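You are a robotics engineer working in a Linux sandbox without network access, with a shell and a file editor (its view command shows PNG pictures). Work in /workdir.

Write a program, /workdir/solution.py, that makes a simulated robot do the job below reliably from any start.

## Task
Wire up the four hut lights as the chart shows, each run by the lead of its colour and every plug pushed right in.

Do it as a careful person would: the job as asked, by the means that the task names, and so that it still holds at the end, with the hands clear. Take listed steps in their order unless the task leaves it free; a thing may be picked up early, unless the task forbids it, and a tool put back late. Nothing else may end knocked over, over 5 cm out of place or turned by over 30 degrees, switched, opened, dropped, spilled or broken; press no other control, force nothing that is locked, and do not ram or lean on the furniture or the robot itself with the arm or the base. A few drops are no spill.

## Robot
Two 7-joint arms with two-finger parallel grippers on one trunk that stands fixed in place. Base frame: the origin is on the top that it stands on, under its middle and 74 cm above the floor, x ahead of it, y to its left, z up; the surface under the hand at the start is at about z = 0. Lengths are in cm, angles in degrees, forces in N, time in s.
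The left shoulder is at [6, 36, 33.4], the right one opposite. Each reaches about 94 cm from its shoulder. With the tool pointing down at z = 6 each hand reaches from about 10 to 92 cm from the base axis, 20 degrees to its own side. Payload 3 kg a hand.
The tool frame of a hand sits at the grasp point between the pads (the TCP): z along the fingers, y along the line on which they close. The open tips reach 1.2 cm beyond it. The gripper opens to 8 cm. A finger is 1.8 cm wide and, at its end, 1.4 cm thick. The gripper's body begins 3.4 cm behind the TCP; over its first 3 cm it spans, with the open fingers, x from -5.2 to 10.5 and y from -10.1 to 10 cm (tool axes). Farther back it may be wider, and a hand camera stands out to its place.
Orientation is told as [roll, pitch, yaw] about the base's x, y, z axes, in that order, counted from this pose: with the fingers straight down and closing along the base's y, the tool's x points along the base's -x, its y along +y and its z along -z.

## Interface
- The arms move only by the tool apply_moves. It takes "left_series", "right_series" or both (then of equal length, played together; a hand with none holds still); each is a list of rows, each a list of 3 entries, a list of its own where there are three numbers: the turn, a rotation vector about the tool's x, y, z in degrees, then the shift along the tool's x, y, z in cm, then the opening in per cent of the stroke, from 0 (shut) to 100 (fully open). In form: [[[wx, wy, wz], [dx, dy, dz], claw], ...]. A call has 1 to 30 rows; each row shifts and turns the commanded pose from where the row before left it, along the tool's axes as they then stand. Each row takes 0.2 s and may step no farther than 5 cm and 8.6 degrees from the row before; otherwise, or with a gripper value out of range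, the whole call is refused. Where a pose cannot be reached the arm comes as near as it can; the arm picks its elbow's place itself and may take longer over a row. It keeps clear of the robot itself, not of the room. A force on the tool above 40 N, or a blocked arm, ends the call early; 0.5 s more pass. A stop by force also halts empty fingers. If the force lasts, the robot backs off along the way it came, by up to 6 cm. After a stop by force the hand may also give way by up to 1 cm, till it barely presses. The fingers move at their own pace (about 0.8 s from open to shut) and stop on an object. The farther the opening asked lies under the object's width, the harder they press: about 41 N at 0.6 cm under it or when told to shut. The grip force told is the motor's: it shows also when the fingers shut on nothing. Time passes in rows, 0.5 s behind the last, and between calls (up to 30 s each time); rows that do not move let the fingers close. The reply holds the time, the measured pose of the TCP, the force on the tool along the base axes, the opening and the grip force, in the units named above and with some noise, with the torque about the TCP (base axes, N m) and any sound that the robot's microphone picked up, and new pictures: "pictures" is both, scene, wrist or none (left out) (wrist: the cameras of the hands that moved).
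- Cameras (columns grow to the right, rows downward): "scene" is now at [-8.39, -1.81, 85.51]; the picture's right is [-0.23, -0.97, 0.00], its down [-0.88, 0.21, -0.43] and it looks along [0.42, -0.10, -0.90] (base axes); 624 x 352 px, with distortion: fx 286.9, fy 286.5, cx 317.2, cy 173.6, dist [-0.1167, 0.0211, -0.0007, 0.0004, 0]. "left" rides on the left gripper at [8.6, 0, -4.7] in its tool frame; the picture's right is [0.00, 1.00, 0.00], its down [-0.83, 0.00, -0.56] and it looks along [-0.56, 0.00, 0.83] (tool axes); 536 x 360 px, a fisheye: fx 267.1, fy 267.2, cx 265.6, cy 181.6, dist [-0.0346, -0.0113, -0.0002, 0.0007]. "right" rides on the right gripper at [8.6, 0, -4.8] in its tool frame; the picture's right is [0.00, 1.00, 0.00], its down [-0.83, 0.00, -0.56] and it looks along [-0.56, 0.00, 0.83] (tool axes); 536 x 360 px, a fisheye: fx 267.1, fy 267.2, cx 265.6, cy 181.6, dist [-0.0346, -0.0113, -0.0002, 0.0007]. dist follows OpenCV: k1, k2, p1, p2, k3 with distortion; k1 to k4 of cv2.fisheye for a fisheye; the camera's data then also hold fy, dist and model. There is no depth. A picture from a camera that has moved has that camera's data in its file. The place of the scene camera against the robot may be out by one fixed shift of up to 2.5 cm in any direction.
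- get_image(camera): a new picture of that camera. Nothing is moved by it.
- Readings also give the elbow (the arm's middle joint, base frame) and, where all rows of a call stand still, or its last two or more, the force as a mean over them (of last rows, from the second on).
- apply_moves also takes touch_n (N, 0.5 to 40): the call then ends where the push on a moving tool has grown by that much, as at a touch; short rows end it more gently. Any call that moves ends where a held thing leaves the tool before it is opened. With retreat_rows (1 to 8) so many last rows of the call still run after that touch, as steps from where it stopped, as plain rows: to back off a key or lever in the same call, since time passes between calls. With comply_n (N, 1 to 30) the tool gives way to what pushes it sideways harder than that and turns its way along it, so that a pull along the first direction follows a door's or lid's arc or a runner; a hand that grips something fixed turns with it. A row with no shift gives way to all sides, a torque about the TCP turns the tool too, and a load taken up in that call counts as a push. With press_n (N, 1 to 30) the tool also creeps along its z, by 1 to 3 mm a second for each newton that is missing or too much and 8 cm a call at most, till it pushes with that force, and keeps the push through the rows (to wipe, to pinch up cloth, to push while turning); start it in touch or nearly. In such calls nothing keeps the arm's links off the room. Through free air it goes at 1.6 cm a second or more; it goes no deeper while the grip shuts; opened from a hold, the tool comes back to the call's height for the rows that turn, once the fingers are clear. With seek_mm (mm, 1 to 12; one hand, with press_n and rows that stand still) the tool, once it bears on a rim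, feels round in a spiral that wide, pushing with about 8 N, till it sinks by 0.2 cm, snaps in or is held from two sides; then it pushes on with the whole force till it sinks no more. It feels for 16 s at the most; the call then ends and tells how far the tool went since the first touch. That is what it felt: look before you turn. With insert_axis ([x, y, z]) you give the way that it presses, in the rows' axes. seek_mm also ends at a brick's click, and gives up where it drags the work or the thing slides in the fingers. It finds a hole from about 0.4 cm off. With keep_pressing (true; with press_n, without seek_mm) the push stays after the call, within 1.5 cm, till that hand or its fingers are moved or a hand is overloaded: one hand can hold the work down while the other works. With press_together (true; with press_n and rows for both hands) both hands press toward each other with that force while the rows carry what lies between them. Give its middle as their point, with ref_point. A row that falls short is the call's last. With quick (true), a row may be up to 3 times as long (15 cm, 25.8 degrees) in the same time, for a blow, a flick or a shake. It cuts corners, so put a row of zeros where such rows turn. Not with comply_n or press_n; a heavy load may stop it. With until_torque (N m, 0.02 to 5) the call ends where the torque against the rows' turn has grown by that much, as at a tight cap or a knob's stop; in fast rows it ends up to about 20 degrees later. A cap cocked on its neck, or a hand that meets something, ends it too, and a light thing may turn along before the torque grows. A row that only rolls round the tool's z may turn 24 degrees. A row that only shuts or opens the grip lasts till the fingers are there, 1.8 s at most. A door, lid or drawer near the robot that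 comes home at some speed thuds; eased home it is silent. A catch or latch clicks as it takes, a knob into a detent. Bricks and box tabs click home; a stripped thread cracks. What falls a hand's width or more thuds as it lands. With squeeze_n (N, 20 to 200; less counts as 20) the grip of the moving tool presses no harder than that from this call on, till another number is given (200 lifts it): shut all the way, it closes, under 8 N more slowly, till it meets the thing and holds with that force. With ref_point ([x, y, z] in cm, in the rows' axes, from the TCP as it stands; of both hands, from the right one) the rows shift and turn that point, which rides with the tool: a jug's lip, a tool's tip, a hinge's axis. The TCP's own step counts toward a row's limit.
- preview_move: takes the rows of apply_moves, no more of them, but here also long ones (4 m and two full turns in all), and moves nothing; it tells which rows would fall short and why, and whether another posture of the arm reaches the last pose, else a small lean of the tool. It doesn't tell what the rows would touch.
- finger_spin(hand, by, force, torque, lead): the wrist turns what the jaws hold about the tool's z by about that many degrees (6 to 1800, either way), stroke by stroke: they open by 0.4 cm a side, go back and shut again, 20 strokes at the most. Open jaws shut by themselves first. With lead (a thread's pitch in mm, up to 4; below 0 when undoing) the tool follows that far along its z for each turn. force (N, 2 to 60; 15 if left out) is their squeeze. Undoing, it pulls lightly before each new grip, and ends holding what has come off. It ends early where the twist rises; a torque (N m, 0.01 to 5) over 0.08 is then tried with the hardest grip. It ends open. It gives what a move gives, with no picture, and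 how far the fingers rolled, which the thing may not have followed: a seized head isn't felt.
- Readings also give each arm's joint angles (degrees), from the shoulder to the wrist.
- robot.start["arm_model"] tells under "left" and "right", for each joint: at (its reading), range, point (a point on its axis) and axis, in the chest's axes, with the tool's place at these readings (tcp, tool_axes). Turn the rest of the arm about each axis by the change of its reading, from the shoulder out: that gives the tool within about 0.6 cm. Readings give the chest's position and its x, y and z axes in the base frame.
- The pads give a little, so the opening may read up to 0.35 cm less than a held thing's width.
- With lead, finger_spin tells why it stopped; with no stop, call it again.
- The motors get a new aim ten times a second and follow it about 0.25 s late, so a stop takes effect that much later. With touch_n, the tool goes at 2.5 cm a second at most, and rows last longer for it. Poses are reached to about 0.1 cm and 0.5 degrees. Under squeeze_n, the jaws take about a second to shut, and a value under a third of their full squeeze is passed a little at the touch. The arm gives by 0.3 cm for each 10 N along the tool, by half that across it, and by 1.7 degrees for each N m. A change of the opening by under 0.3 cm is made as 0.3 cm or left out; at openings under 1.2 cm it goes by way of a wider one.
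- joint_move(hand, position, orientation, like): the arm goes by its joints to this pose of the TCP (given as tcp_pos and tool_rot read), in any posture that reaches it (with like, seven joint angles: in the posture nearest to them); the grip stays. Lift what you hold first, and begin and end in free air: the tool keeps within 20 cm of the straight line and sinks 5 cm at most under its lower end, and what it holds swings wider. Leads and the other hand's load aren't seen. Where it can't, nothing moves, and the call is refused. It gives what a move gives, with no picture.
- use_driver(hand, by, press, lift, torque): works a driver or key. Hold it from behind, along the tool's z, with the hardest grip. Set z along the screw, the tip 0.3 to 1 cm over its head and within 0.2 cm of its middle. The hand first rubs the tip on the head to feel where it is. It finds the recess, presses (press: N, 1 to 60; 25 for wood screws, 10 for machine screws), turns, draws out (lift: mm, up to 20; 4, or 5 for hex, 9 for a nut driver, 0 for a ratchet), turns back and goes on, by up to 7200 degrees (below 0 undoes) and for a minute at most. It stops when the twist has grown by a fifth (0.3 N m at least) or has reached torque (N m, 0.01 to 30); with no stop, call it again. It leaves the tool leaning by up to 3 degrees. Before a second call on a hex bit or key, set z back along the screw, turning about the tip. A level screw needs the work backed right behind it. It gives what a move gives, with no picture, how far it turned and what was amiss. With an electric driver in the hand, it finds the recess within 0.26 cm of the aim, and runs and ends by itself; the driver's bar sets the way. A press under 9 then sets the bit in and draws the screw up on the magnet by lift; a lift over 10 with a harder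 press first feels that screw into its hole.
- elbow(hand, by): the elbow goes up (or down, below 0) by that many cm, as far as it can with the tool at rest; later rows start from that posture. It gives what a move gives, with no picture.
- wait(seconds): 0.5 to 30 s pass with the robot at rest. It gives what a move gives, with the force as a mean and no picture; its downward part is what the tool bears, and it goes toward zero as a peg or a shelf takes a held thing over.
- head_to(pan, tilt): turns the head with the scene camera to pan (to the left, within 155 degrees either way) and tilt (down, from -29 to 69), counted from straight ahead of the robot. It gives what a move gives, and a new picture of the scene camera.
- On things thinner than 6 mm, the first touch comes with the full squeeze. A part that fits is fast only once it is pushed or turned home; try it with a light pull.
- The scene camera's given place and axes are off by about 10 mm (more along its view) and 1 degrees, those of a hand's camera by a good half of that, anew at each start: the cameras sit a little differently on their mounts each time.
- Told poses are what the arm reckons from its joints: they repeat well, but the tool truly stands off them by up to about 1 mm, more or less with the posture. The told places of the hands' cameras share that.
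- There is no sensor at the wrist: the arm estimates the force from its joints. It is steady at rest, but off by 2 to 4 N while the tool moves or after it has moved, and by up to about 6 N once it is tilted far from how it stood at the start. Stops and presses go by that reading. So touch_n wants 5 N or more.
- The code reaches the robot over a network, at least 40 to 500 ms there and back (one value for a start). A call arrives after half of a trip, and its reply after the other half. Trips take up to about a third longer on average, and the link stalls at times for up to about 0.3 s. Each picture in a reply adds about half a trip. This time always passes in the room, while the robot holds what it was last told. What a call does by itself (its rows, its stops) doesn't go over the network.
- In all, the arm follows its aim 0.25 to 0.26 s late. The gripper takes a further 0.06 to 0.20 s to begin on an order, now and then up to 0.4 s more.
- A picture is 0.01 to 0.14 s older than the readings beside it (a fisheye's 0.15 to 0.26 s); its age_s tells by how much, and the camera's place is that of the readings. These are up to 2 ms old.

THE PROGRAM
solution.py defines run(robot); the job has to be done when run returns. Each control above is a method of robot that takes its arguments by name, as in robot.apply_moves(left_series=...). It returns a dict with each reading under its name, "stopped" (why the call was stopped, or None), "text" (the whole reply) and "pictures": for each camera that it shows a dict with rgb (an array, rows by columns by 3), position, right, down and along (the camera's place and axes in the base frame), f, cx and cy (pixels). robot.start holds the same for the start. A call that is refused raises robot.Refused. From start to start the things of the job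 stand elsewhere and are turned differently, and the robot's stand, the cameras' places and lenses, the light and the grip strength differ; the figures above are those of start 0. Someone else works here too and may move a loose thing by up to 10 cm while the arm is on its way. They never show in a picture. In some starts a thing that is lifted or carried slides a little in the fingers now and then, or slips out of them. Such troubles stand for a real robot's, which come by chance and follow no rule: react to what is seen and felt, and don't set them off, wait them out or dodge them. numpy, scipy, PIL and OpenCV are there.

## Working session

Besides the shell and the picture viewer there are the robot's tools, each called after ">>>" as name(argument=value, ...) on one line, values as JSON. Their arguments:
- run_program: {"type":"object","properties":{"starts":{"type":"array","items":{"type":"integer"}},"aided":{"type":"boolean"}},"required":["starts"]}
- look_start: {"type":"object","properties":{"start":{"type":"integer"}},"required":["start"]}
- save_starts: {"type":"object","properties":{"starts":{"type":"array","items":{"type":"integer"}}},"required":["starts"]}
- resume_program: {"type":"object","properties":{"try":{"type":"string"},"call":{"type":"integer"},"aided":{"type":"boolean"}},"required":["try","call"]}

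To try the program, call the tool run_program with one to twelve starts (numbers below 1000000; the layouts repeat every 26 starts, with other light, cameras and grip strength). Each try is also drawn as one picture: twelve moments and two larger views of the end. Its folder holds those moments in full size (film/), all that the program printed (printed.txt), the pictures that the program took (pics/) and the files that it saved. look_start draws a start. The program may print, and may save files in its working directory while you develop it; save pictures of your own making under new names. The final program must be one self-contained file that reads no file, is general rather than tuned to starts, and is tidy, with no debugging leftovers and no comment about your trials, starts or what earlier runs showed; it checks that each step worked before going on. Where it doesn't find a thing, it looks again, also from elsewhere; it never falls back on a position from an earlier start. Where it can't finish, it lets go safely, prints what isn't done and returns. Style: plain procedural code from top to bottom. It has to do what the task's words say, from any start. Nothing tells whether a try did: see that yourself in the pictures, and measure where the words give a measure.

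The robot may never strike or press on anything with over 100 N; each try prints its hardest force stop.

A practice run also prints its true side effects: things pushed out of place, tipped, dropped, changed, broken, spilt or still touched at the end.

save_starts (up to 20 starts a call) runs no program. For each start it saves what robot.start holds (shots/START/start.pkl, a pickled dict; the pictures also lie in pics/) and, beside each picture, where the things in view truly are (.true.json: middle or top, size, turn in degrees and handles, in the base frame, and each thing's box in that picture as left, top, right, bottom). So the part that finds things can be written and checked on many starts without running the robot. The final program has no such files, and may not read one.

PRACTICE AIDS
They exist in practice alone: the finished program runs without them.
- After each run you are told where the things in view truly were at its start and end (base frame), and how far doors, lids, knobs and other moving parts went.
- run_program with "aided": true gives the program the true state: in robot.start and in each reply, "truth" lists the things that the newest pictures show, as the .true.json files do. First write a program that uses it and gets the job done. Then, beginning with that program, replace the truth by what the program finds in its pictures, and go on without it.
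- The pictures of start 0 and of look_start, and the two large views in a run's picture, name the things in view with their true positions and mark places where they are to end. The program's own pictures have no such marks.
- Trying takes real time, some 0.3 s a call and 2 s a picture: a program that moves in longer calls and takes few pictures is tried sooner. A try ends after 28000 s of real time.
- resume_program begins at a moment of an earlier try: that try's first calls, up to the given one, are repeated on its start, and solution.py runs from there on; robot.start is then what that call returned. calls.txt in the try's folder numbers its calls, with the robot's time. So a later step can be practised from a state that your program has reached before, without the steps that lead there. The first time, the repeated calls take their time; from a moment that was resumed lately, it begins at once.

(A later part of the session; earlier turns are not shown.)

```bash
cd /workdir && cat src/p6_choose.py
```

```text
# ---------------------------------------------------------------- choosing what to do

# Grips, each as the hand's turn off the lead's direction and the opening that this takes.
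PLUG_GRIPS = (0, 2.4), (20, 3.3), (-20, 3.3), (40, 4.6), (-40, 4.6)
TOWING_GRIPS = PLUG_GRIPS + ((90, 5.8),)
CORD_GRIPS = (0, 1.6), (30, 2.6), (-30, 2.6), (50, 3.8), (-50, 3.8)
GRIP_GAP, HOVER, PUSH = 2.4, 5.0, 20

# For each tilt of the hand that puts a plug in, how far behind the barrel's middle the TCP lies.
GRIP_BEHIND = {12: 0.45, 30: 0.72}

# The leads are wired from right to left. All but the first wait left of the row, side by side in lanes and with
# their near plugs in a staircase: these are the lanes, and how far along the row their far plugs lie.
LANES, DEPTHS = (-17.0, -6.0, 1.0, 8.0), (97, 103, 109, 115)


def free_sockets(colour):
    return [name for name in world["wiring"][colour] if name not in world["seated"]]


def plugs_of(table, colour):
    return [plug for plug in table["plugs"] if plug["colour"] == colour]


def cord_anchor(name):
    """Where the cord leaves a plug that sits in this socket."""
    return at_socket(name, BARREL_HALF - BOOT_END)


def tried(*tags, near=None):
    """How often a step with these tags has fallen short of seating a plug; only near these points, if any are given."""
    return sum((near is None or np.linalg.norm((near - place)[..., :2], axis=-1) < 2.5) * 1
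               for done, place in world["tried"] if set(tags) <= done)


def unease(table, colour, points):
    """How awkward a plug would be to pick up at these points: by the row or the robot, far out, or among leads."""
    behind, along = row_coordinates(points)
    apart = np.linalg.norm(points[..., None, :2] - [SHOULDER["left"][:2], SHOULDER["right"][:2], (0, 0)], axis=-1)
    return (np.maximum(behind + 10.5, 0) / 2 * (along < 43) + np.maximum([24, 24, 19] - apart, 0).sum(-1) / 5
            + np.maximum(-22 - along, 0) / 15 + np.maximum(along - 54, 0) / 6
            + 5 * on_map(table, table["crowding"][colour], points, 0) + 0.7 * tried(colour, near=points))


def seated_block(name):
    return block(at_socket(name, 2.3) - 1.3 * UP, world["row"][1], [4.6, 1.3, 4.0])


def obstacles(table, but=None):
    """The plugs, seated and loose, as boxes."""
    loose = [plug_block(plug) for plug in table["plugs"] if plug is not but]
    return [seated_block(name) for name in world["seated"]] + loose


def tcp_height(tips, tilt):
    """How high the TCP is when the lowest corner of the tilted fingers is at the height tips."""
    return tips + 1.2 * np.cos(np.radians(tilt)) + 0.9 * abs(np.sin(np.radians(tilt)))


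def grip_poses(grip):
    """The tool's poses above a grip and at it; None where the hand has no room."""
    axes = tool_axes(grip["yaw"], grip["tilt"])
    position = grip["point"] + axes[:, 2] * (tcp_height(grip["tips"], grip["tilt"]) - grip["point"][2]) / axes[2, 2]
    poses = [(position - HOVER * axes[:, 2], axes), (position, axes)]
    return poses if all(hand_room(*pose, grip["gap"], grip["things"]) > 0.3 for pose in poses[::-1]) else None


def socket_poses(name, axes, held):
    """Tool poses above and before a socket, right before it and in it, for a plug whose middle is at held."""
    home, back = at_socket(name, BARREL_HALF) - axes @ held, -heading(world["row"][1])
    return [(home + 2.6 * back + 2.5 * UP, axes), (home + 1.5 * back, axes), (home, axes)]


def in_hand(tilt, along=0.0):
    """A point on a held plug's axis, in the tool's frame."""
    return tool_axes(0, tilt).T @ [GRIP_BEHIND[tilt] + along, 0, -0.9]


def socket_postures(hand, name, tilt):
    """Postures from which a plug held at this tilt goes into a socket, and their costs."""
    if (hand, name, tilt) not in world["socket postures"]:
        goals, costs = [np.zeros((0, 7))], [np.zeros(0)]
        neighbours = [seated_block(other) for other in SOCKETS if other != name]
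        for roll in (0, -5, 5, -10, 10, -16, 16):
            poses = socket_poses(name, tool_axes(world["row"][1], tilt, roll), in_hand(tilt))
            if hand_room(*poses[-1], GRIP_GAP, neighbours) > -0.2:
                postures, cost = good_postures(hand, poses, GRIP_GAP)
                goals.append(postures)
                costs.append(cost + abs(roll) / 40)
        world["socket postures"][hand, name, tilt] = np.vstack(goals), np.concatenate(costs)
    return world["socket postures"][hand, name, tilt]


def leash_of(colour, held_end, used=0.0, track=()):
    """Where the lead is fast, how much cord is free, where that cord ends in the tool's frame, and its track."""
    for name in seated_ends(colour):
        return cord_anchor(name), CORD_LENGTH - 2.5 - used, held_end, ()
    return np.zeros(3), 1000.0, held_end, track


def track_in(point, name):
    """Two points to pass on a long pull to a socket, which lay the cord well before the row."""
    start, end = row_coordinates(point)[1], max(SOCKETS[name] + 6, -12)
    return [on_row(-12, min(start - 15, 28)), on_row(-14, end)] if start > end + 20 else ()


def track_out(point, berth):
    """Two points to pass on the pull to a berth: between the row's end and the left arm's foot, then into the lane."""
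    (behind, along), lane = row_coordinates(point), row_coordinates(berth)[0]
    along = max(along + 4, ROW_END)
    return [on_row(np.clip(behind + lane / 3, -10.5, -7.5), along), on_row(max(lane - 3, -11), along + 20)]


def plugging_cost(table, plug, name):
    """What putting a plug into this socket does to the lead's other end, or to the plugs that its loop will cover."""
    colour, alongs = plug["colour"], [SOCKETS[end] for end in world["wiring"][plug["colour"]]]
    others = [other for other in table["plugs"] if other is not plug]
    if seated_ends(colour):
        return 0.25 * sum(min(alongs) - 3 < row_coordinates(other["middle"])[1] < max(alongs) + 3 for other in others)
    twisted = (SOCKETS[name] > np.mean(alongs)) != (plug["yaw"] > world["row"][1])
    for mate in (other for other in others if other["colour"] == colour):
        cord = (mate["middle"] - cord_anchor(name)) * [1, 1, 0]
        slack = CORD_LENGTH - np.linalg.norm(cord)
        moved = mate["middle"] + unit(cord) * min(slack, 0.4 * slack)
        worse = unease(table, colour, moved) - unease(table, colour, mate["middle"])
        overtaken = max(row_coordinates(plug["middle"])[1] - max(row_coordinates(mate["middle"])[1], NEAR_END), 0)
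        return 4.0 * twisted + max(slack, 0) / 20 + max(-slack, 0) / 50 + 0.6 * worse + overtaken / 5
    return 4.0 * twisted + 0.5


def plugging_ideas(table, plug):
    """Ways to pick a plug up as it lies and put it in; the tips stay above any other cord that lies beside it."""
    colour, things = plug["colour"], obstacles(table, plug)
    costs = {name: plugging_cost(table, plug, name) for name in free_sockets(colour)}
    for (turn, gap), tilt in itertools.product(PLUG_GRIPS, GRIP_BEHIND):
        yaw, reach = plug["yaw"] + turn, gap / 2 + 1.7
        beside = foreign(marks_on(table, patch(plug["middle"], yaw, (-1.8, 1.0), (-reach, reach))), colour).sum() > 3
        tips = 0.33 if beside else 0.12
        back = GRIP_BEHIND[tilt] - (tcp_height(tips, tilt) - PLUG_RADIUS) * np.tan(np.radians(tilt))
        grip = {"plug": plug, "part": "plug", "point": plug["middle"] - back * heading(plug["yaw"]), "back": back,
                "yaw": yaw, "tilt": tilt, "gap": gap, "tips": tips, "things": things, "widths": (1.0, 1.4)}
        for name, hand in itertools.product(costs, HANDS):
            cost = (costs[name] + abs(turn) / 80 + beside * tilt / 30 + 0.1 * (tilt > 12) + 12 * plug["covered"]
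                    + 0.4 * tried(name, hand, tilt) + tried(colour, "plug", near=plug["middle"]))
            yield {"cost": cost, "grip": grip, "hand": hand, "socket": name,
                   "leash": leash_of(colour, in_hand(tilt, BOOT_END), track=track_in(plug["middle"], name))}


def landings(table, plugs, point, trails):
    """The best few places to draw a point of a lead to, with costs; trails are the lengths from it to the plugs."""
    colour = plugs[0]["colour"]
    spots = on_row(*(-np.mgrid[10:23:2, -54:28:3].reshape(2, -1, 1)), point[2])
    anchor, length, *_ = leash_of(colour, None, trails[0])
    way = np.linalg.norm(spots - point, axis=1)
    costs = way / 80 + 99 * ((way < 6) | (np.linalg.norm(spots - anchor, axis=1) > length - 2))
    others = np.array([other["middle"] for other in table["plugs"] if other["colour"] != colour]).reshape(-1, 3)
    costs += 0.3 * unease(table, colour, spots)
    for plug, trail in zip(plugs, trails):
        middles = np.tile(plug["middle"], (len(spots), 1))
        for share in np.linspace(0, 1, 20):
            pull = (point + share * (spots - point) - middles) * [1, 1, 0] + 1e-6
            middles += unit(pull) * np.maximum(np.linalg.norm(pull, axis=1, keepdims=True) - trail, 0)
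        pushed = np.linalg.norm(point - plug["middle"]) - np.linalg.norm(spots - middles, axis=1)
        freed = np.minimum(np.linalg.norm(middles - plug["middle"], axis=1) / 6, 1)
        relief = unease(table, colour, plug["middle"]) if len(plugs) == 2 else -1.0
        costs += (unease(table, colour, middles) - relief + np.maximum(pushed, 0) / 8
                  - freed * min(12 * plug["covered"] + 2 * (not plug["fit"]), 3))
        apart = np.linalg.norm(np.linspace(spots, middles, 25)[:, :, None] - others, axis=-1).min(0)
        costs += np.maximum(1 - apart / (4 if trail else 8), 0).sum(1)
    best = []
    for i in np.argsort(costs):
        if len(best) < 4 and costs[i] < 9 and all(np.linalg.norm(spots[i] - spot) > 7 for _, spot in best):
            best.append((costs[i], spots[i]))
    return best


def towing_holds(table, plugs):
    """The places on a lead to draw it by: part, plug, point, the lead's direction there, lengths to the plugs, cost."""
    for plug in (plug for plug in plugs if plug["fit"]):
        trails = [(np.linalg.norm(other["middle"] - plug["middle"]) + CORD_LENGTH + 4) / 2 * (other is not plug)
                  for other in plugs]
        yield "plug", plug, plug["middle"], plug["yaw"], trails, 12 * plug["covered"]
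    anchors = [cord_anchor(name) for name in seated_ends(plugs[0]["colour"])]
    points, yaws, lengths = trace_cord(table, plugs[0]["colour"], [plug["middle"] for plug in plugs] + anchors)
    if anchors:
        lengths = np.maximum(lengths[:1], CORD_LENGTH - lengths[1:])
    for point, yaw, trails in zip(points, yaws, lengths.T):
        if 4.5 < trails.min() < 36:
            yield "cord", plugs[trails.argmin()], point, yaw, np.minimum(trails, CORD_LENGTH), 0.9


def towing_ideas(table, plugs, berth=None):
    """Ways to draw a lead, by a plug or by its cord, to its berth or else to where its plugs are easier to pick up."""
    colour = plugs[0]["colour"]
    for part, plug, point, along, trails, risk in towing_holds(table, plugs):
        if berth is None:
            spots = landings(table, plugs, point, trails)
        elif plug is max(plugs, key=lambda plug: plug["middle"][1]) and min(trails) < 20:
            spots = [(min(trails) / 20, berth - min(trails) * heading(world["row"][1] + 90) + point[2] * UP)]
        else:
            continue
        things = obstacles(table, plug if part == "plug" else None)
        leash = leash_of(colour, np.zeros(3), trails[0], () if berth is None else track_out(point, berth))
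        risk += 1.2 + 0.3 * tried(colour, "tow") + tried(colour, part, "tow", near=point)
        for turn, gap in TOWING_GRIPS if part == "plug" else CORD_GRIPS:
            under = marks_on(table, patch(point, along + turn, (-1.0, 1.0), (-gap / 2 - 1.6, gap / 2 + 1.6)))
            beside = foreign(under, colour).sum() > 2
            if part == "cord" and (beside or (under == MARK[colour]).mean() > 0.2):
                continue
            for yaw, tilt in itertools.product((along + turn, along + turn + 180), (8, 30, -12)):
                grip = {"plug": plug, "part": part, "point": point, "back": 0.0, "yaw": yaw, "tilt": tilt, "gap": gap,
                        "tips": 0.33 if part == "plug" else -0.05, "things": things,
                        "widths": (0.9, 4.8) if part == "plug" else (0.12, 0.6)}
                slippery = abs(turn) / 100 + (turn == 90) + abs(tilt - 8) / (150 if part == "plug" else 40)
                for (cost, spot), hand in itertools.product(spots, HANDS):
                    yield {"cost": cost + risk + slippery + 0.2 * beside, "grip": grip, "hand": hand, "socket": None,
                           "spot": spot, "far": berth is not None, "leash": leash}


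def release_gap(grip):
    """How far the fingers open to let go: well away from a cord, which may spring up and catch on a pad."""
    return max(grip["gap"], 5.0 * (grip["part"] == "cord"))


def endings(idea):
    """The ways in which a step may end: the poses where a tow lets go, and the arm's postures there or at the socket.

    A towing hand best turns with the cord, but any other turn will do."""
    grip = idea["grip"]
    if idea["socket"]:
        yield None, socket_postures(idea["hand"], idea["socket"], grip["tilt"])
        return
    ends = [cord_anchor(name) - 14 * heading(world["row"][1]) for name in seated_ends(grip["plug"]["colour"])]
    ends += [grip["point"]] * idea["far"]
    swing = sum(wrap(yaw_of(idea["spot"] - end) - grip["plug"]["yaw"]) for end in ends if grip["part"] == "plug")
    swing += wrap(2 * (grip["plug"]["yaw"] - grip["yaw"])) / 2 * (grip["gap"] < 5.5 and grip["part"] == "plug")
    turns = [swing, swing / 2, 0, 50, -50]
    for turn in (turn for k, turn in enumerate(turns) if all(abs(turn - other) > 20 for other in turns[:k])):
        poses = grip_poses(dict(grip, point=idea["spot"], yaw=grip["yaw"] + turn, tips=grip["tips"] + 0.35,
                                gap=release_gap(grip)))
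        if poses:
            yield poses, good_postures(idea["hand"], poses, release_gap(grip))


def with_postures(idea):
    """The idea with the postures to start from and what they cost; None if the arm can't take those at both ends."""
    grip, hand = idea["grip"], idea["hand"]
    if "poses" not in grip:
        grip["poses"] = grip_poses(grip)
    if not grip["poses"] or (idea["socket"] and not len(socket_postures(hand, idea["socket"], grip["tilt"])[1])):
        return None
    if hand not in grip:
        grip[hand] = good_postures(hand, grip["poses"], grip["gap"])
    for _, goals in endings(idea) if len(grip[hand][1]) else ():
        if len(goals[1]):
            costs = grip[hand][1] + (cdist(grip[hand][0], goals[0]) / 400 + goals[1]).min(1)
            cost = idea["cost"] + costs.min() + 0.25 * (hand != world["hands"][0])
            return dict(idea, starts=(grip[hand][0], costs), cost=cost)
    return None


def with_route(way):
    """The way with one posture to start from, if the arm can get there and carry the lead on from there; else None."""
    hand, grip, (postures, costs) = way["hand"], way["grip"], way["starts"]
    usable = costs < costs.min() + 1.3
    for drop, goals in endings(way):
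        for _ in range(2):
            if not usable.any() or not len(goals[1]):
                break
            path = plan_carry(hand, (postures[usable], costs[usable]), goals, way["leash"])
            if path is None:
                break
            approach = plan_travel(hand, joints(hand), path[:1], np.zeros(1), grip["gap"], PARK[OTHER[hand]], 4)
            if approach:
                return dict(way, approach=approach, path=path, drop=drop, goals=goals)
            usable &= abs(postures - path[0]).max(1) > 40
    return None


def unseen_plug(table, colour):
    """A stand-in for a plug that no view shows: the far end of what shows of its cord."""
    known = [plug["middle"] for plug in plugs_of(table, colour)]
    known += [cord_anchor(name) for name in seated_ends(colour)] + [on_row(-15, 0)]
    points, _, (lengths,) = trace_cord(table, colour, known[:1])
    if not (lengths < 60).any():
        return []
    end = points[np.where(lengths < 60, lengths, 0).argmax()]
    return [{"colour": colour, "middle": end + PLUG_RADIUS * UP, "yaw": 0.0, "fit": 0, "covered": 0}]


def share_out_berths(table):
    """Where each waiting lead's far plug is to lie: in lanes that keep the order in which the leads lie now."""
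    def depth(colour):
        behind, along = row_coordinates(table["grid"][table["marks"] == MARK[colour]])
        return np.median(np.r_[behind[along > 5], -15])

    waiting = list(world["wiring"])[1:]
    lanes = waiting[:1] + sorted(waiting[1:], key=depth)
    return {colour: on_row(LANES[lanes.index(colour)], along) for colour, along in zip(waiting, DEPTHS)}


def in_the_way(table, colour):
    """Whether a lead lies before the row, or has at least not been drawn away from it."""
    plugs = plugs_of(table, colour)
    if not plugs or (row_coordinates(table["grid"][table["marks"] == MARK[colour]])[1] > NEAR_END - 3).sum() > 10:
        return False
    alongs = [row_coordinates(plug["middle"])[1] for plug in plugs]
    return min(alongs) < ROW_END - 4 or (max(alongs) < 55 and all(plug["yaw"] > 0 for plug in plugs))


def due_lead_missing(table):
    """Whether no plug shows of the lead that is to be wired next."""
    unfinished = [colour for colour in world["wiring"] if free_sockets(colour)]
    return not plugs_of(table, min(unfinished, key=lambda colour: len(free_sockets(colour))))


def tasks(table):
    """What there is to do, as (extra cost, colour, berth): finish a lead, clear the table, then begin the next one."""
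    order = list(world["wiring"])
    begun = [colour for colour in order if len(seated_ends(colour)) == 1]
    loose = [colour for colour in order if not seated_ends(colour)]
    astray = [colour for colour in loose[1:] if in_the_way(table, colour)]
    for colour in begun:
        yield 0.0, colour, None
    for colour in astray:
        berth = world["berths"][colour]
        yield 8.0 * bool(begun) + (LANES[-1] - row_coordinates(berth)[0]) / 20, colour, berth
    for place, colour in enumerate(loose):
        wait = min(place, 1) * (6.0 if loose[0] in order[:2] else 2.0)
        yield 8.0 * bool(begun) + 9.0 * bool(astray) + wait * (colour not in astray), colour, None


def ideas_for(table, colour, berth):
    """All ideas for one lead: to plug it in or draw it into reach, or else to draw it to this berth."""
    plugs = plugs_of(table, colour)
    ideas = [idea for plug in plugs if berth is None for idea in plugging_ideas(table, plug)]
    if len(plugs) < len(free_sockets(colour)) and all(row_coordinates(plug["middle"])[1] < ROW_END for plug in plugs):
        plugs += unseen_plug(table, colour)
    return ideas + (list(towing_ideas(table, plugs, berth)) if plugs else [])


def choose_step(table):
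    """The cheapest next step. Ideas are worked out best first, and only as far as it takes to tell."""
    numbers, routes = itertools.count(), 0
    queue = sorted((extra - 3, next(numbers), {"task": task, "extra": extra}) for extra, *task in tasks(table))
    while queue and routes < 12:
        _, number, idea = heapq.heappop(queue)
        if "task" in idea:
            for new in ideas_for(table, *idea["task"]):
                new["cost"] += idea["extra"]
                heapq.heappush(queue, (new["cost"] + 0.8, next(numbers), new))
        elif "starts" not in idea:
            way = with_postures(idea)
            if way:
                heapq.heappush(queue, (way["cost"], number, way))
        elif len(idea["grip"][idea["hand"]][1]):
            way, routes = with_route(idea), routes + 1
            if way:
                return way
            idea["grip"][idea["hand"]] = (), ()
    return None
```

>>> run_program(starts=[70200,70201,70203,70204,70206,70207,70208,70209,70210,70213,70219,70225])

```text
start 70200: the program ran to its end; ended at 1254 s after 807 calls; force stops 0; side effects: none; picture: runs/041_start70200/film.png
truly, at the start (base frame, cm): black lead middle [26.6, -17.6, 0.3]; black plug middle [26.1, 8.9, 0.7], turned 180.0 degrees; black plug middle [26.4, -44.0, 0.7], turned -1.0 degrees; yellow lead middle [35.3, -24.1, 0.3]; yellow plug middle [33.1, 2.4, 0.7], turned 3.0 degrees; yellow plug middle [37.6, -50.7, 0.7], turned -173.0 degrees; blue lead middle [31.3, -12.9, 0.3]; blue plug middle [36.8, 12.6, 0.7], turned 157.0 degrees; blue plug middle [29.9, -39.5, 0.7], turned -21.0 degrees; red lead middle [28.5, 0.0, 0.3]; red plug middle [32.7, 26.2, 0.7], turned -26.0 degrees; red plug middle [24.4, -26.2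, 0.7], turned 178.0 degrees; green lead middle [21.1, -14.3, 0.3]; green plug middle [19.6, 12.3, 0.7], turned -2.0 degrees; green plug middle [22.6, -40.8, 0.7], turned -171.0 degrees; wiring chart middle [60.2, -7.2, 13.3], turned -85.0 degrees
truly, at the end (base frame, cm): black lead middle [24.6, -1.1, 0.8]; black plug middle [38.1, 2.0, 2.6], turned 91.0 degrees; black plug middle [38.1, -5.5, 2.6], turned -80.0 degrees; yellow lead middle [24.9, 1.1, 1.0]; yellow plug middle [38.1, 11.0, 2.6], turned 91.0 degrees; yellow plug middle [38.1, -9.5, 2.6], turned 107.0 degrees; blue lead middle [26.4, -30.1, 1.1]; blue plug middle [38.1, -13.5, 2.6], turned 90.0 degrees; blue plug middle [38.1, -43.5, 2.6], turned 87.0 degrees; red lead middle [28.0, 1.3, 1.3]; red plug middle [38.1, 20.0, 2.6], turned -90.0 degrees; red plug middle [38.1, -17.5, 2.6], turned -91.0 degrees; green lead middle [24.4, -27.3, 0.8]; green plug middle [38.1, -21.5, 2.6], turned 95.0 degrees; green plug middle [38.1, -33.5, 2.6], turned -77.0 degrees
All ten plugs are pushed right in.

start 70201: the program ran to its end; ended at 1390 s after 846 calls; force stops 0; side effects: none; picture: runs/041_start70201/film.png
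truly, at the start (base frame, cm): black lead middle [29.8, -3.6, 0.3]; black plug middle [31.1, 22.9, 0.7], turned -2.0 degrees; black plug middle [28.1, -30.0, 0.7], turned -171.0 degrees; yellow lead middle [35.0, -20.2, 0.3]; yellow plug middle [32.7, 6.3, 0.7], turned -16.0 degrees; yellow plug middle [37.2, -46.8, 0.7], turned -121.0 degrees; blue lead middle [29.0, -11.3, 0.3]; blue plug middle [28.7, 14.6, 0.7], turned -16.0 degrees; blue plug middle [30.1, -37.6, 0.7], turned 179.0 degrees; red lead middle [25.9, -17.9, 0.3]; red plug middle [25.5, 8.7, 0.7], turned -9.0 degrees; red plug middle [26.3, -44.6, 0.7], turned -10.0 degrees; green lead middle [16.8, -16.5, 0.3]; green plug middle [16.8, 10.1, 0.7], turned -5.0 degrees; green plug middle [16.9, -43.1, 0.7], turned -174.0 degrees; wiring chart middle [60.1, -9.2, 13.3], turned -84.0 degrees
truly, at the end (base frame, cm): black lead middle [24.6, -0.8, 0.9]; black plug middle [38.1, 2.0, 2.6], turned 80.0 degrees; black plug middle [38.1, -5.5, 2.6], turned -93.0 degrees; yellow lead middle [24.8, 1.1, 1.0]; yellow plug middle [38.1, 11.0, 2.6], turned 90.0 degrees; yellow plug middle [38.1, -9.5, 2.6], turned 94.0 degrees; blue lead middle [26.1, -28.6, 1.2]; blue plug middle [38.1, -13.5, 2.6], turned 84.0 degrees; blue plug middle [38.1, -43.5, 2.6], turned -92.0 degrees; red lead middle [28.0, 1.2, 1.4]; red plug middle [38.1, 20.0, 2.6], turned 84.0 degrees; red plug middle [38.1, -17.5, 2.6], turned 108.0 degrees; green lead middle [24.5, -27.5, 1.0]; green plug middle [38.1, -21.5, 2.6], turned 91.0 degrees; green plug middle [38.1, -33.5, 2.6], turned 90.0 degrees
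All ten plugs are pushed right in.

start 70203: the program ran to its end; ended at 1514 s after 909 calls; force stops 1, the hardest at 49 N; side effects: none; picture: runs/041_start70203/film.png
truly, at the start (base frame, cm): black lead middle [29.5, -13.7, 0.7]; black plug middle [26.2, 12.5, 0.7], turned -174.0 degrees; black plug middle [28.4, -39.9, 0.7], turned -7.0 degrees; yellow lead middle [30.5, -18.1, 0.3]; yellow plug middle [32.2, 7.6, 0.7], turned 8.0 degrees; yellow plug middle [25.7, -43.7, 0.7], turned -178.0 degrees; blue lead middle [37.3, -14.8, 0.3]; blue plug middle [37.2, 11.8, 0.7], turned -18.0 degrees; blue plug middle [37.3, -41.4, 0.7], turned -47.0 degrees; red lead middle [25.1, 2.2, 0.3]; red plug middle [25.3, 28.9, 0.7], turned -10.0 degrees; red plug middle [25.0, -24.4, 0.7], turned -10.0 degrees; green lead middle [29.7, -10.2, 0.3]; green plug middle [28.6, 16.4, 0.7], turned 1.0 degrees; green plug middle [30.1, -36.8, 0.7], turned 179.0 degrees; wiring chart middle [59.1, -5.9, 13.3], turned -88.0 degrees
truly, at the end (base frame, cm): black lead middle [24.5, -0.2, 1.0]; black plug middle [38.1, 2.0, 2.6], turned -88.0 degrees; black plug middle [38.1, -5.5, 2.6], turned 93.0 degrees; yellow lead middle [24.8, 1.2, 1.1]; yellow plug middle [38.1, 11.0, 2.6], turned -91.0 degrees; yellow plug middle [38.1, -9.5, 2.6], turned 102.0 degrees; blue lead middle [26.8, -27.4, 1.5]; blue plug middle [38.1, -13.5, 2.6], turned 91.0 degrees; blue plug middle [38.1, -43.5, 2.6], turned 90.0 degrees; red lead middle [27.9, 1.1, 1.4]; red plug middle [38.1, 20.0, 2.6], turned 89.0 degrees; red plug middle [38.1, -17.5, 2.6], turned 86.0 degrees; green lead middle [24.3, -27.2, 0.9]; green plug middle [38.1, -21.5, 2.6], turned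 89.0 degrees; green plug middle [38.1, -33.5, 2.6], turned -20.0 degrees
All ten plugs are pushed right in.

start 70204: the program ran to its end; ended at 1274 s after 780 calls; force stops 1, the hardest at 40 N; side effects: none; picture: runs/041_start70204/film.png
truly, at the start (base frame, cm): black lead middle [27.0, -17.6, 0.3]; black plug middle [26.3, 9.0, 0.7], turned 1.0 degrees; black plug middle [27.9, -44.2, 0.7], turned -177.0 degrees; yellow lead middle [33.6, -10.2, 0.3]; yellow plug middle [33.5, 16.4, 0.7], turned 180.0 degrees; yellow plug middle [34.3, -36.8, 0.7], turned 2.0 degrees; blue lead middle [30.3, -10.9, 0.3]; blue plug middle [29.6, 15.8, 0.7], turned -22.0 degrees; blue plug middle [30.9, -37.5, 0.7], turned -27.0 degrees; red lead middle [31.5, -2.4, 0.3]; red plug middle [30.3, 24.1, 0.7], turned -175.0 degrees; red plug middle [35.1, -28.7, 0.7], turned 16.0 degrees; green lead middle [18.8, -25.3, 0.3]; green plug middle [11.9, 0.4, 0.7], turned 10.0 degrees; green plug middle [25.8, -51.0, 0.7], turned -159.0 degrees; wiring chart middle [58.6, -20.3, 13.3], turned -91.0 degrees
truly, at the end (base frame, cm): black lead middle [24.5, -1.4, 0.9]; black plug middle [38.1, 2.0, 2.6], turned 92.0 degrees; black plug middle [38.1, -5.5, 2.6], turned 77.0 degrees; yellow lead middle [24.8, 0.6, 1.1]; yellow plug middle [38.1, 11.0, 2.6], turned 90.0 degrees; yellow plug middle [38.1, -9.5, 2.6], turned 90.0 degrees; blue lead middle [26.1, -28.4, 1.1]; blue plug middle [38.1, -13.5, 2.6], turned 89.0 degrees; blue plug middle [38.1, -43.5, 2.6], turned -89.0 degrees; red lead middle [27.9, 1.2, 1.4]; red plug middle [38.1, 20.0, 2.6], turned 91.0 degrees; red plug middle [38.1, -17.5, 2.6], turned 90.0 degrees; green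 lead middle [24.4, -26.6, 0.9]; green plug middle [38.1, -21.5, 2.6], turned 91.0 degrees; green plug middle [38.1, -33.5, 2.6], turned 88.0 degrees
All ten plugs are pushed right in.

start 70206: the program ran to its end; ended at 1453 s after 769 calls; force stops 0; side effects: none; picture: runs/041_start70206/film.png
truly, at the start (base frame, cm): black lead middle [27.8, -18.6, 0.3]; black plug middle [28.2, 8.0, 0.7], turned -2.0 degrees; black plug middle [27.4, -45.2, 0.7], turned 180.0 degrees; yellow lead middle [34.6, -23.6, 0.3]; yellow plug middle [35.4, 2.2, 0.7], turned -168.0 degrees; yellow plug middle [32.2, -49.6, 0.7], turned 4.0 degrees; blue lead middle [33.6, -10.5, 0.3]; blue plug middle [32.1, 16.1, 0.7], turned -176.0 degrees; blue plug middle [35.1, -37.0, 0.7], turned 3.0 degrees; red lead middle [22.7, -6.4, 0.3]; red plug middle [22.5, 20.2, 0.7], turned -7.0 degrees; red plug middle [23.1, -33.1, 0.7], turned -9.0 degrees; green lead middle [20.4, -21.1, 0.3]; green plug middle [18.8, 5.5, 0.7], turned -2.0 degrees; green plug middle [22.1, -47.7, 0.7], turned -170.0 degrees; wiring chart middle [61.1, -11.7, 13.3], turned -92.0 degrees
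truly, at the end (base frame, cm): black lead middle [24.5, -0.6, 0.9]; black plug middle [38.1, 2.0, 2.6], turned 90.0 degrees; black plug middle [38.1, -5.5, 2.6], turned 89.0 degrees; yellow lead middle [24.8, 0.6, 1.1]; yellow plug middle [38.1, 11.0, 2.6], turned -90.0 degrees; yellow plug middle [38.1, -9.5, 2.6], turned 90.0 degrees; blue lead middle [26.2, -28.5, 1.1]; blue plug middle [38.1, -13.5, 2.6], turned 88.0 degrees; blue plug middle [38.1, -43.5, 2.6], turned -82.0 degrees; red lead middle [27.9, 0.9, 1.5]; red plug middle [38.1, 20.0, 2.6], turned 89.0 degrees; red plug middle [38.1, -17.5, 2.6], turned 90.0 degrees; green lead middle [24.3, -27.5, 0.9]; green plug middle [38.1, -21.5, 2.6], turned 90.0 degrees; green plug middle [38.1, -33.5, 2.6], turned -82.0 degrees
All ten plugs are pushed right in.

start 70207: the program ran to its end; ended at 1533 s after 790 calls; force stops 1, the hardest at 40 N; side effects: none; picture: runs/041_start70207/film.png
truly, at the start (base frame, cm): black lead middle [36.2, -25.5, 0.3]; black plug middle [35.9, 1.1, 0.7], turned 0.0 degrees; black plug middle [36.6, -52.2, 0.7], turned -178.0 degrees; yellow lead middle [29.5, -18.6, 0.3]; yellow plug middle [33.6, 7.6, 0.7], turned 172.0 degrees; yellow plug middle [26.0, -44.9, 0.7], turned -9.0 degrees; blue lead middle [30.9, -18.2, 0.3]; blue plug middle [29.8, 7.7, 0.7], turned 169.0 degrees; blue plug middle [31.6, -44.5, 0.7], turned 1.0 degrees; red lead middle [23.2, -1.1, 0.3]; red plug middle [21.2, 25.5, 0.7], turned -5.0 degrees; red plug middle [25.3, -27.6, 0.7], turned -7.0 degrees; green lead middle [18.6, -10.8, 0.3]; green plug middle [17.9, 15.8, 0.7], turned -4.0 degrees; green plug middle [19.4, -37.4, 0.7], turned -172.0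 degrees; wiring chart middle [61.0, -11.6, 13.3], turned -86.0 degrees
truly, at the end (base frame, cm): black lead middle [25.2, 1.8, 0.8]; black plug middle [38.1, 2.0, 2.6], turned -89.0 degrees; black plug middle [38.1, -5.5, 2.6], turned -87.0 degrees; yellow lead middle [24.9, 2.0, 1.0]; yellow plug middle [38.1, 11.0, 2.6], turned 94.0 degrees; yellow plug middle [38.1, -9.5, 2.6], turned 91.0 degrees; blue lead middle [26.1, -28.5, 1.1]; blue plug middle [38.1, -13.5, 2.6], turned 89.0 degrees; blue plug middle [38.1, -43.5, 2.6], turned -90.0 degrees; red lead middle [28.0, 1.1, 1.3]; red plug middle [38.1, 20.0, 2.6], turned 89.0 degrees; red plug middle [38.1, -17.5, 2.6], turned 91.0 degrees; green lead middle [24.4, -27.7, 0.9]; green plug middle [38.1, -21.5, 2.6], turned 90.0 degrees; green plug middle [38.1, -33.5, 2.6], turned -90.0 degrees
All ten plugs are pushed right in.

start 70208: the program ran to its end; ended at 1267 s after 699 calls; force stops 0; side effects: none; picture: runs/041_start70208/film.png
truly, at the start (base frame, cm): black lead middle [36.5, -6.1, 0.3]; black plug middle [36.7, 20.3, 0.7], turned 1.0 degrees; black plug middle [35.4, -32.0, 0.7], turned -165.0 degrees; yellow lead middle [36.2, -20.6, 0.3]; yellow plug middle [33.6, 5.7, 0.7], turned 180.0 degrees; yellow plug middle [38.7, -47.1, 0.7], turned 2.0 degrees; blue lead middle [30.0, -2.1, 0.3]; blue plug middle [28.9, 24.5, 0.7], turned -16.0 degrees; blue plug middle [31.0, -28.7, 0.7], turned -45.0 degrees; red lead middle [24.0, -1.9, 0.3]; red plug middle [24.6, 24.7, 0.7], turned -9.0 degrees; red plug middle [23.5, -28.5, 0.7], turned -11.0 degrees; green lead middle [17.4, -3.6, 0.3]; green plug middle [16.3, 23.0, 0.7], turned -3.0 degrees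; green plug middle [18.7, -30.2, 0.7], turned -171.0 degrees; wiring chart middle [60.8, -12.0, 13.3], turned -88.0 degrees
truly, at the end (base frame, cm): black lead middle [24.7, 5.4, 0.8]; black plug middle [38.1, 7.0, 2.6], turned 93.0 degrees; black plug middle [38.1, -0.5, 2.6], turned 90.0 degrees; yellow lead middle [24.9, 6.6, 1.0]; yellow plug middle [38.1, 16.0, 2.6], turned -89.0 degrees; yellow plug middle [38.1, -4.5, 2.6], turned 100.0 degrees; blue lead middle [26.2, -23.1, 1.0]; blue plug middle [38.1, -8.5, 2.6], turned 91.0 degrees; blue plug middle [38.1, -38.5, 2.6], turned 72.0 degrees; red lead middle [28.0, 6.3, 1.4]; red plug middle [38.1, 25.0, 2.7], turned 81.0 degrees; red plug middle [38.1, -12.5, 2.6], turned -88.0 degrees; green lead middle [24.3, -22.5, 0.9]; green plug middle [38.1, -16.5, 2.6], turned 90.0 degrees; green plug middle [38.1, -28.5, 2.6], turned -90.0 degrees
All ten plugs are pushed right in.

start 70209: the program ran to its end; ended at 1824 s after 1016 calls; force stops 1, the hardest at 40 N; side effects: none; picture: runs/041_start70209/film.png
truly, at the start (base frame, cm): black lead middle [23.7, -12.3, 0.3]; black plug middle [23.2, 14.3, 0.7], turned 0.0 degrees; black plug middle [24.3, -39.0, 0.7], turned -178.0 degrees; yellow lead middle [30.0, -19.9, 0.3]; yellow plug middle [30.1, 6.6, 0.7], turned -1.0 degrees; yellow plug middle [30.0, -46.4, 0.7], turned -179.0 degrees; blue lead middle [30.1, -2.6, 0.3]; blue plug middle [28.5, 24.0, 0.7], turned -176.0 degrees; blue plug middle [31.4, -29.1, 0.7], turned -1.0 degrees; red lead middle [19.3, 6.3, 0.3]; red plug middle [19.3, 32.9, 0.7], turned -8.0 degrees; red plug middle [19.3, -20.3, 0.7], turned -10.0 degrees; green lead middle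 [18.2, -17.7, 0.3]; green plug middle [17.5, 8.9, 0.7], turned -4.0 degrees; green plug middle [18.9, -44.3, 0.7], turned -172.0 degrees; wiring chart middle [54.2, -6.9, 13.3], turned -87.0 degrees
truly, at the end (base frame, cm): black lead middle [19.5, 3.6, 0.8]; black plug middle [33.1, 7.0, 2.6], turned 89.0 degrees; black plug middle [33.1, -0.5, 2.6], turned 92.0 degrees; yellow lead middle [19.8, 5.9, 1.1]; yellow plug middle [33.1, 16.0, 2.6], turned -87.0 degrees; yellow plug middle [33.1, -4.5, 2.6], turned 90.0 degrees; blue lead middle [21.0, -23.5, 1.2]; blue plug middle [33.1, -8.5, 2.6], turned 90.0 degrees; blue plug middle [33.1, -38.5, 2.6], turned 89.0 degrees; red lead middle [25.3, 6.8, 2.2]; red plug middle [33.1, 25.0, 2.6], turned 89.0 degrees; red plug middle [33.1, -12.5, 2.6], turned 89.0 degrees; green lead middle [19.3, -22.1, 0.9]; green plug middle [33.1, -16.5, 2.6], turned 90.0 degrees; green plug middle [33.1, -28.5, 2.6], turned 90.0 degrees
All ten plugs are pushed right in.

start 70210: the program ran to its end; ended at 1951 s after 1030 calls; force stops 1, the hardest at 40 N; side effects: none; picture: runs/041_start70210/film.png
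truly, at the start (base frame, cm): black lead middle [27.4, -16.8, 0.3]; black plug middle [26.4, 9.9, 0.7], turned 2.0 degrees; black plug middle [28.6, -43.4, 0.7], turned -177.0 degrees; yellow lead middle [33.4, -16.4, 0.3]; yellow plug middle [33.0, 10.2, 0.7], turned -15.0 degrees; yellow plug middle [33.8, -43.0, 0.7], turned -134.0 degrees; blue lead middle [30.0, -4.5, 0.3]; blue plug middle [28.6, 22.1, 0.7], turned -14.0 degrees; blue plug middle [31.2, -31.1, 0.7], turned -52.0 degrees; red lead middle [23.8, -4.9, 0.3]; red plug middle [24.4, 21.7, 0.7], turned -9.0 degrees; red plug middle [23.3, -31.5, 0.7], turned -11.0 degrees; green lead middle [20.0, -17.9, 0.3]; green plug middle [16.2, 8.5, 0.7], turned 3.0 degrees; green plug middle [23.8, -44.3, 0.7], turned -166.0 degrees; wiring chart middle [62.6, -23.6, 13.3], turned -88.0 degrees
truly, at the end (base frame, cm): black lead middle [24.5, -1.3, 0.9]; black plug middle [38.1, 2.0, 2.6], turned 91.0 degrees; black plug middle [38.1, -5.5, 2.6], turned -88.0 degrees; yellow lead middle [24.8, 0.8, 1.0]; yellow plug middle [38.1, 11.0, 2.6], turned 90.0 degrees; yellow plug middle [38.1, -9.5, 2.6], turned 88.0 degrees; blue lead middle [26.2, -28.4, 1.1]; blue plug middle [38.1, -13.5, 2.6], turned 90.0 degrees; blue plug middle [38.1, -43.5, 2.6], turned -86.0 degrees; red lead middle [28.5, 1.8, 1.7]; red plug middle [38.1, 20.0, 2.6], turned 90.0 degrees; red plug middle [38.1, -17.5, 2.6], turned 89.0 degrees; green lead middle [24.3, -27.4, 0.9]; green plug middle [38.1, -21.5, 2.6], turned 90.0 degrees; green plug middle [38.1, -33.5, 2.6], turned -87.0 degrees
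All ten plugs are pushed right in.

start 70213: the program ran to its end; ended at 1762 s after 1015 calls; force stops 0; side effects: none; picture: runs/041_start70213/film.png
truly, at the start (base frame, cm): black lead middle [28.2, -24.5, 0.3]; black plug middle [26.8, 2.1, 0.7], turned 14.0 degrees; black plug middle [29.5, -51.1, 0.7], turned -176.0 degrees; yellow lead middle [36.0, -23.1, 0.3]; yellow plug middle [38.3, 3.3, 0.7], turned -16.0 degrees; yellow plug middle [36.3, -49.8, 0.7], turned -175.0 degrees; blue lead middle [33.4, -12.3, 0.3]; blue plug middle [35.9, 14.2, 0.7], turned -167.0 degrees; blue plug middle [30.8, -38.8, 0.7], turned -25.0 degrees; red lead middle [26.7, -13.3, 0.3]; red plug middle [29.9, 13.1, 0.7], turned -12.0 degrees; red plug middle [24.9, -39.9, 0.7], turned -1.0 degrees; green lead middle [20.6, -29.4, 0.3]; green plug middle [16.9, -3.0, 0.7], turned 2.0 degrees; green plug middle [24.5, -55.7, 0.7], turned -165.0 degrees; wiring chart middle [58.3, -12.7, 13.3], turned -93.0 degrees
truly, at the end (base frame, cm): black lead middle [24.6, -5.2, 1.0]; black plug middle [38.1, -3.0, 2.7], turned 67.0 degrees; black plug middle [38.1, -10.5, 2.6], turned -91.0 degrees; yellow lead middle [25.1, -2.9, 0.9]; yellow plug middle [38.1, -14.5, 2.6], turned -85.0 degrees; yellow plug middle [38.1, 6.0, 2.6], turned -90.0 degrees; blue lead middle [26.8, -34.5, 1.6]; blue plug middle [38.1, -18.5, 2.6], turned -89.0 degrees; blue plug middle [38.1, -48.5, 2.6], turned -90.0 degrees; red lead middle [28.0, -3.9, 1.5]; red plug middle [38.1, 15.0, 2.6], turned -90.0 degrees; red plug middle [38.1, -22.5, 2.6], turned -89.0 degrees; green lead middle [24.4, -32.2, 0.8]; green plug middle [38.1, -26.5, 2.6], turned 90.0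 degrees; green plug middle [38.1, -38.5, 2.6], turned -80.0 degrees
All ten plugs are pushed right in.

start 70219: the program ran to its end; ended at 1304 s after 736 calls; force stops 0; side effects: none; picture: runs/041_start70219/film.png
truly, at the start (base frame, cm): black lead middle [26.4, -16.9, 0.3]; black plug middle [27.2, 9.7, 0.7], turned -2.0 degrees; black plug middle [25.8, -43.5, 0.7], turned 179.0 degrees; yellow lead middle [35.7, -17.8, 0.3]; yellow plug middle [34.9, 8.8, 0.7], turned -15.0 degrees; yellow plug middle [36.6, -44.4, 0.7], turned -123.0 degrees; blue lead middle [29.6, -1.8, 0.3]; blue plug middle [29.5, 24.8, 0.7], turned -21.0 degrees; blue plug middle [29.6, -28.4, 0.7], turned -50.0 degrees; red lead middle [20.5, -3.1, 0.3]; red plug middle [17.2, 23.1, 0.7], turned -176.0 degrees; red plug middle [24.5, -29.2, 0.7], turned 5.0 degrees; green lead middle [20.2, -12.4, 0.3]; green plug middle [22.7, 14.0, 0.7], turned -1.0 degrees; green plug middle [18.1, -38.8, 0.7], turned 176.0 degrees; wiring chart middle [60.7, -11.1, 13.3], turned -97.0 degrees
truly, at the end (base frame, cm): black lead middle [24.7, 5.2, 0.9]; black plug middle [38.1, 7.0, 2.6], turned 89.0 degrees; black plug middle [38.1, -0.5, 2.6], turned 90.0 degrees; yellow lead middle [24.9, 6.8, 1.0]; yellow plug middle [38.1, 16.0, 2.6], turned 89.0 degrees; yellow plug middle [38.1, -4.5, 2.6], turned -70.0 degrees; blue lead middle [26.2, -23.0, 1.0]; blue plug middle [38.1, -8.5, 2.6], turned 91.0 degrees; blue plug middle [38.1, -38.5, 2.6], turned -87.0 degrees; red lead middle [28.0, 5.9, 1.3]; red plug middle [38.1, 25.0, 2.6], turned 90.0 degrees; red plug middle [38.1, -12.5, 2.6], turned 91.0 degrees; green lead middle [24.4, -22.4, 0.9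]; green plug middle [38.1, -16.5, 2.6], turned 89.0 degrees; green plug middle [38.1, -28.5, 2.6], turned -90.0 degrees
All ten plugs are pushed right in.

start 70225: the program ran to its end; ended at 1739 s after 1032 calls; force stops 0; side effects: none; picture: runs/041_start70225/film.png
truly, at the start (base frame, cm): black lead middle [21.3, -12.9, 0.3]; black plug middle [21.2, 13.7, 0.7], turned 0.0 degrees; black plug middle [21.6, -39.5, 0.7], turned -179.0 degrees; yellow lead middle [27.7, -10.8, 0.3]; yellow plug middle [27.3, 15.6, 0.7], turned 173.0 degrees; yellow plug middle [28.0, -37.3, 0.7], turned 1.0 degrees; blue lead middle [28.9, 1.4, 0.3]; blue plug middle [31.8, 27.4, 0.7], turned -2.0 degrees; blue plug middle [24.4, -24.4, 0.7], turned -179.0 degrees; red lead middle [28.6, 2.6, 0.4]; red plug middle [23.3, 27.6, 0.7], turned -177.0 degrees; red plug middle [30.8, -21.7, 0.7], turned -23.0 degrees; green lead middle [15.6, -5.1, 0.3]; green plug middle [14.3, 21.5, 0.7], turned -3.0 degrees; green plug middle [17.0, -31.7, 0.7], turned -171.0 degrees; wiring chart middle [55.2, -3.4, 13.3], turned -88.0 degrees
truly, at the end (base frame, cm): black lead middle [19.4, 4.3, 1.0]; black plug middle [33.1, 7.0, 2.6], turned 90.0 degrees; black plug middle [33.1, -0.5, 2.6], turned 90.0 degrees; yellow lead middle [19.9, 4.9, 1.0]; yellow plug middle [33.1, 16.0, 2.6], turned -89.0 degrees; yellow plug middle [33.1, -4.5, 2.6], turned -89.0 degrees; blue lead middle [21.4, -22.7, 1.2]; blue plug middle [33.1, -8.5, 2.6], turned 90.0 degrees; blue plug middle [33.1, -38.5, 2.6], turned 91.0 degrees; red lead middle [23.2, 5.9, 1.6]; red plug middle [33.1, 25.0, 2.6], turned -90.0 degrees; red plug middle [33.1, -12.5, 2.6], turned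 -90.0 degrees; green lead middle [19.4, -22.7, 0.9]; green plug middle [33.1, -16.5, 2.6], turned 90.0 degrees; green plug middle [33.1, -28.5, 2.6], turned 89.0 degrees
All ten plugs are pushed right in.
```

View /workdir/runs/041_start70203/film.png

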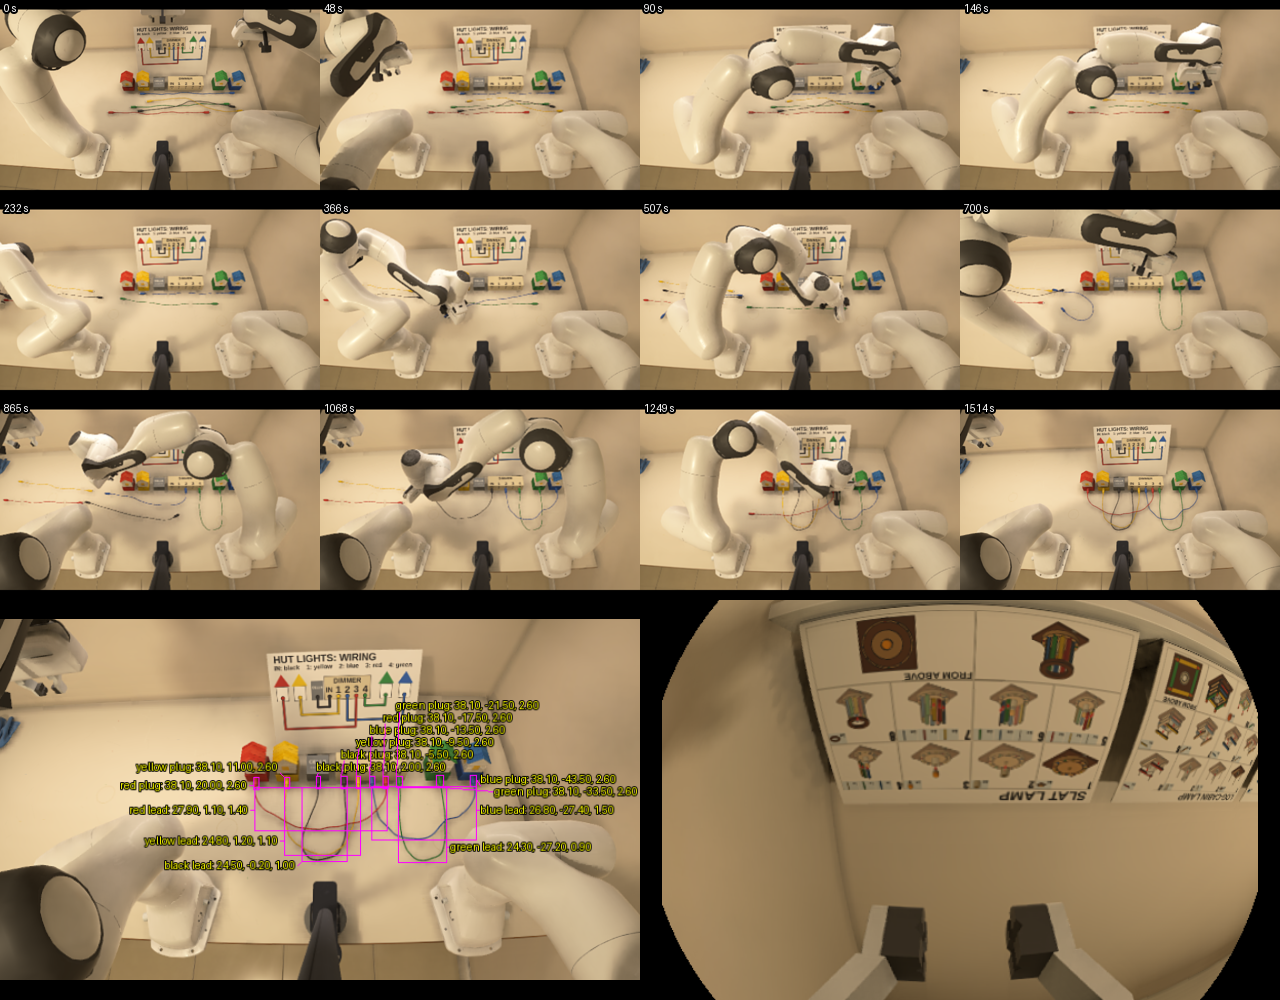

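```bash
cd /workdir && cp solution.py final_041.py && ls runs/041_start70203 && head -5 runs/041_start70203/calls.txt && for r in runs/041_*; do echo "== $r"; grep -n -i -E "stopped|limit|thud|left the tool" $r/calls.txt | grep -v -i "sank\|snap" | cut -c1-220 | head; done
```

```text
calls.txt
film
film.png
pics
printed.txt
solution.py
1 1.4 s apply_moves
2 3.3 s apply_moves
3 11.0 s apply_moves
4 12.4 s apply_moves
5 15.2 s apply_moves
== runs/041_start70200
== runs/041_start70201
== runs/041_start70203
== runs/041_start70204
== runs/041_start70206
== runs/041_start70207
== runs/041_start70208
== runs/041_start70209
== runs/041_start70210
== runs/041_start70213
== runs/041_start70219
== runs/041_start70225
```

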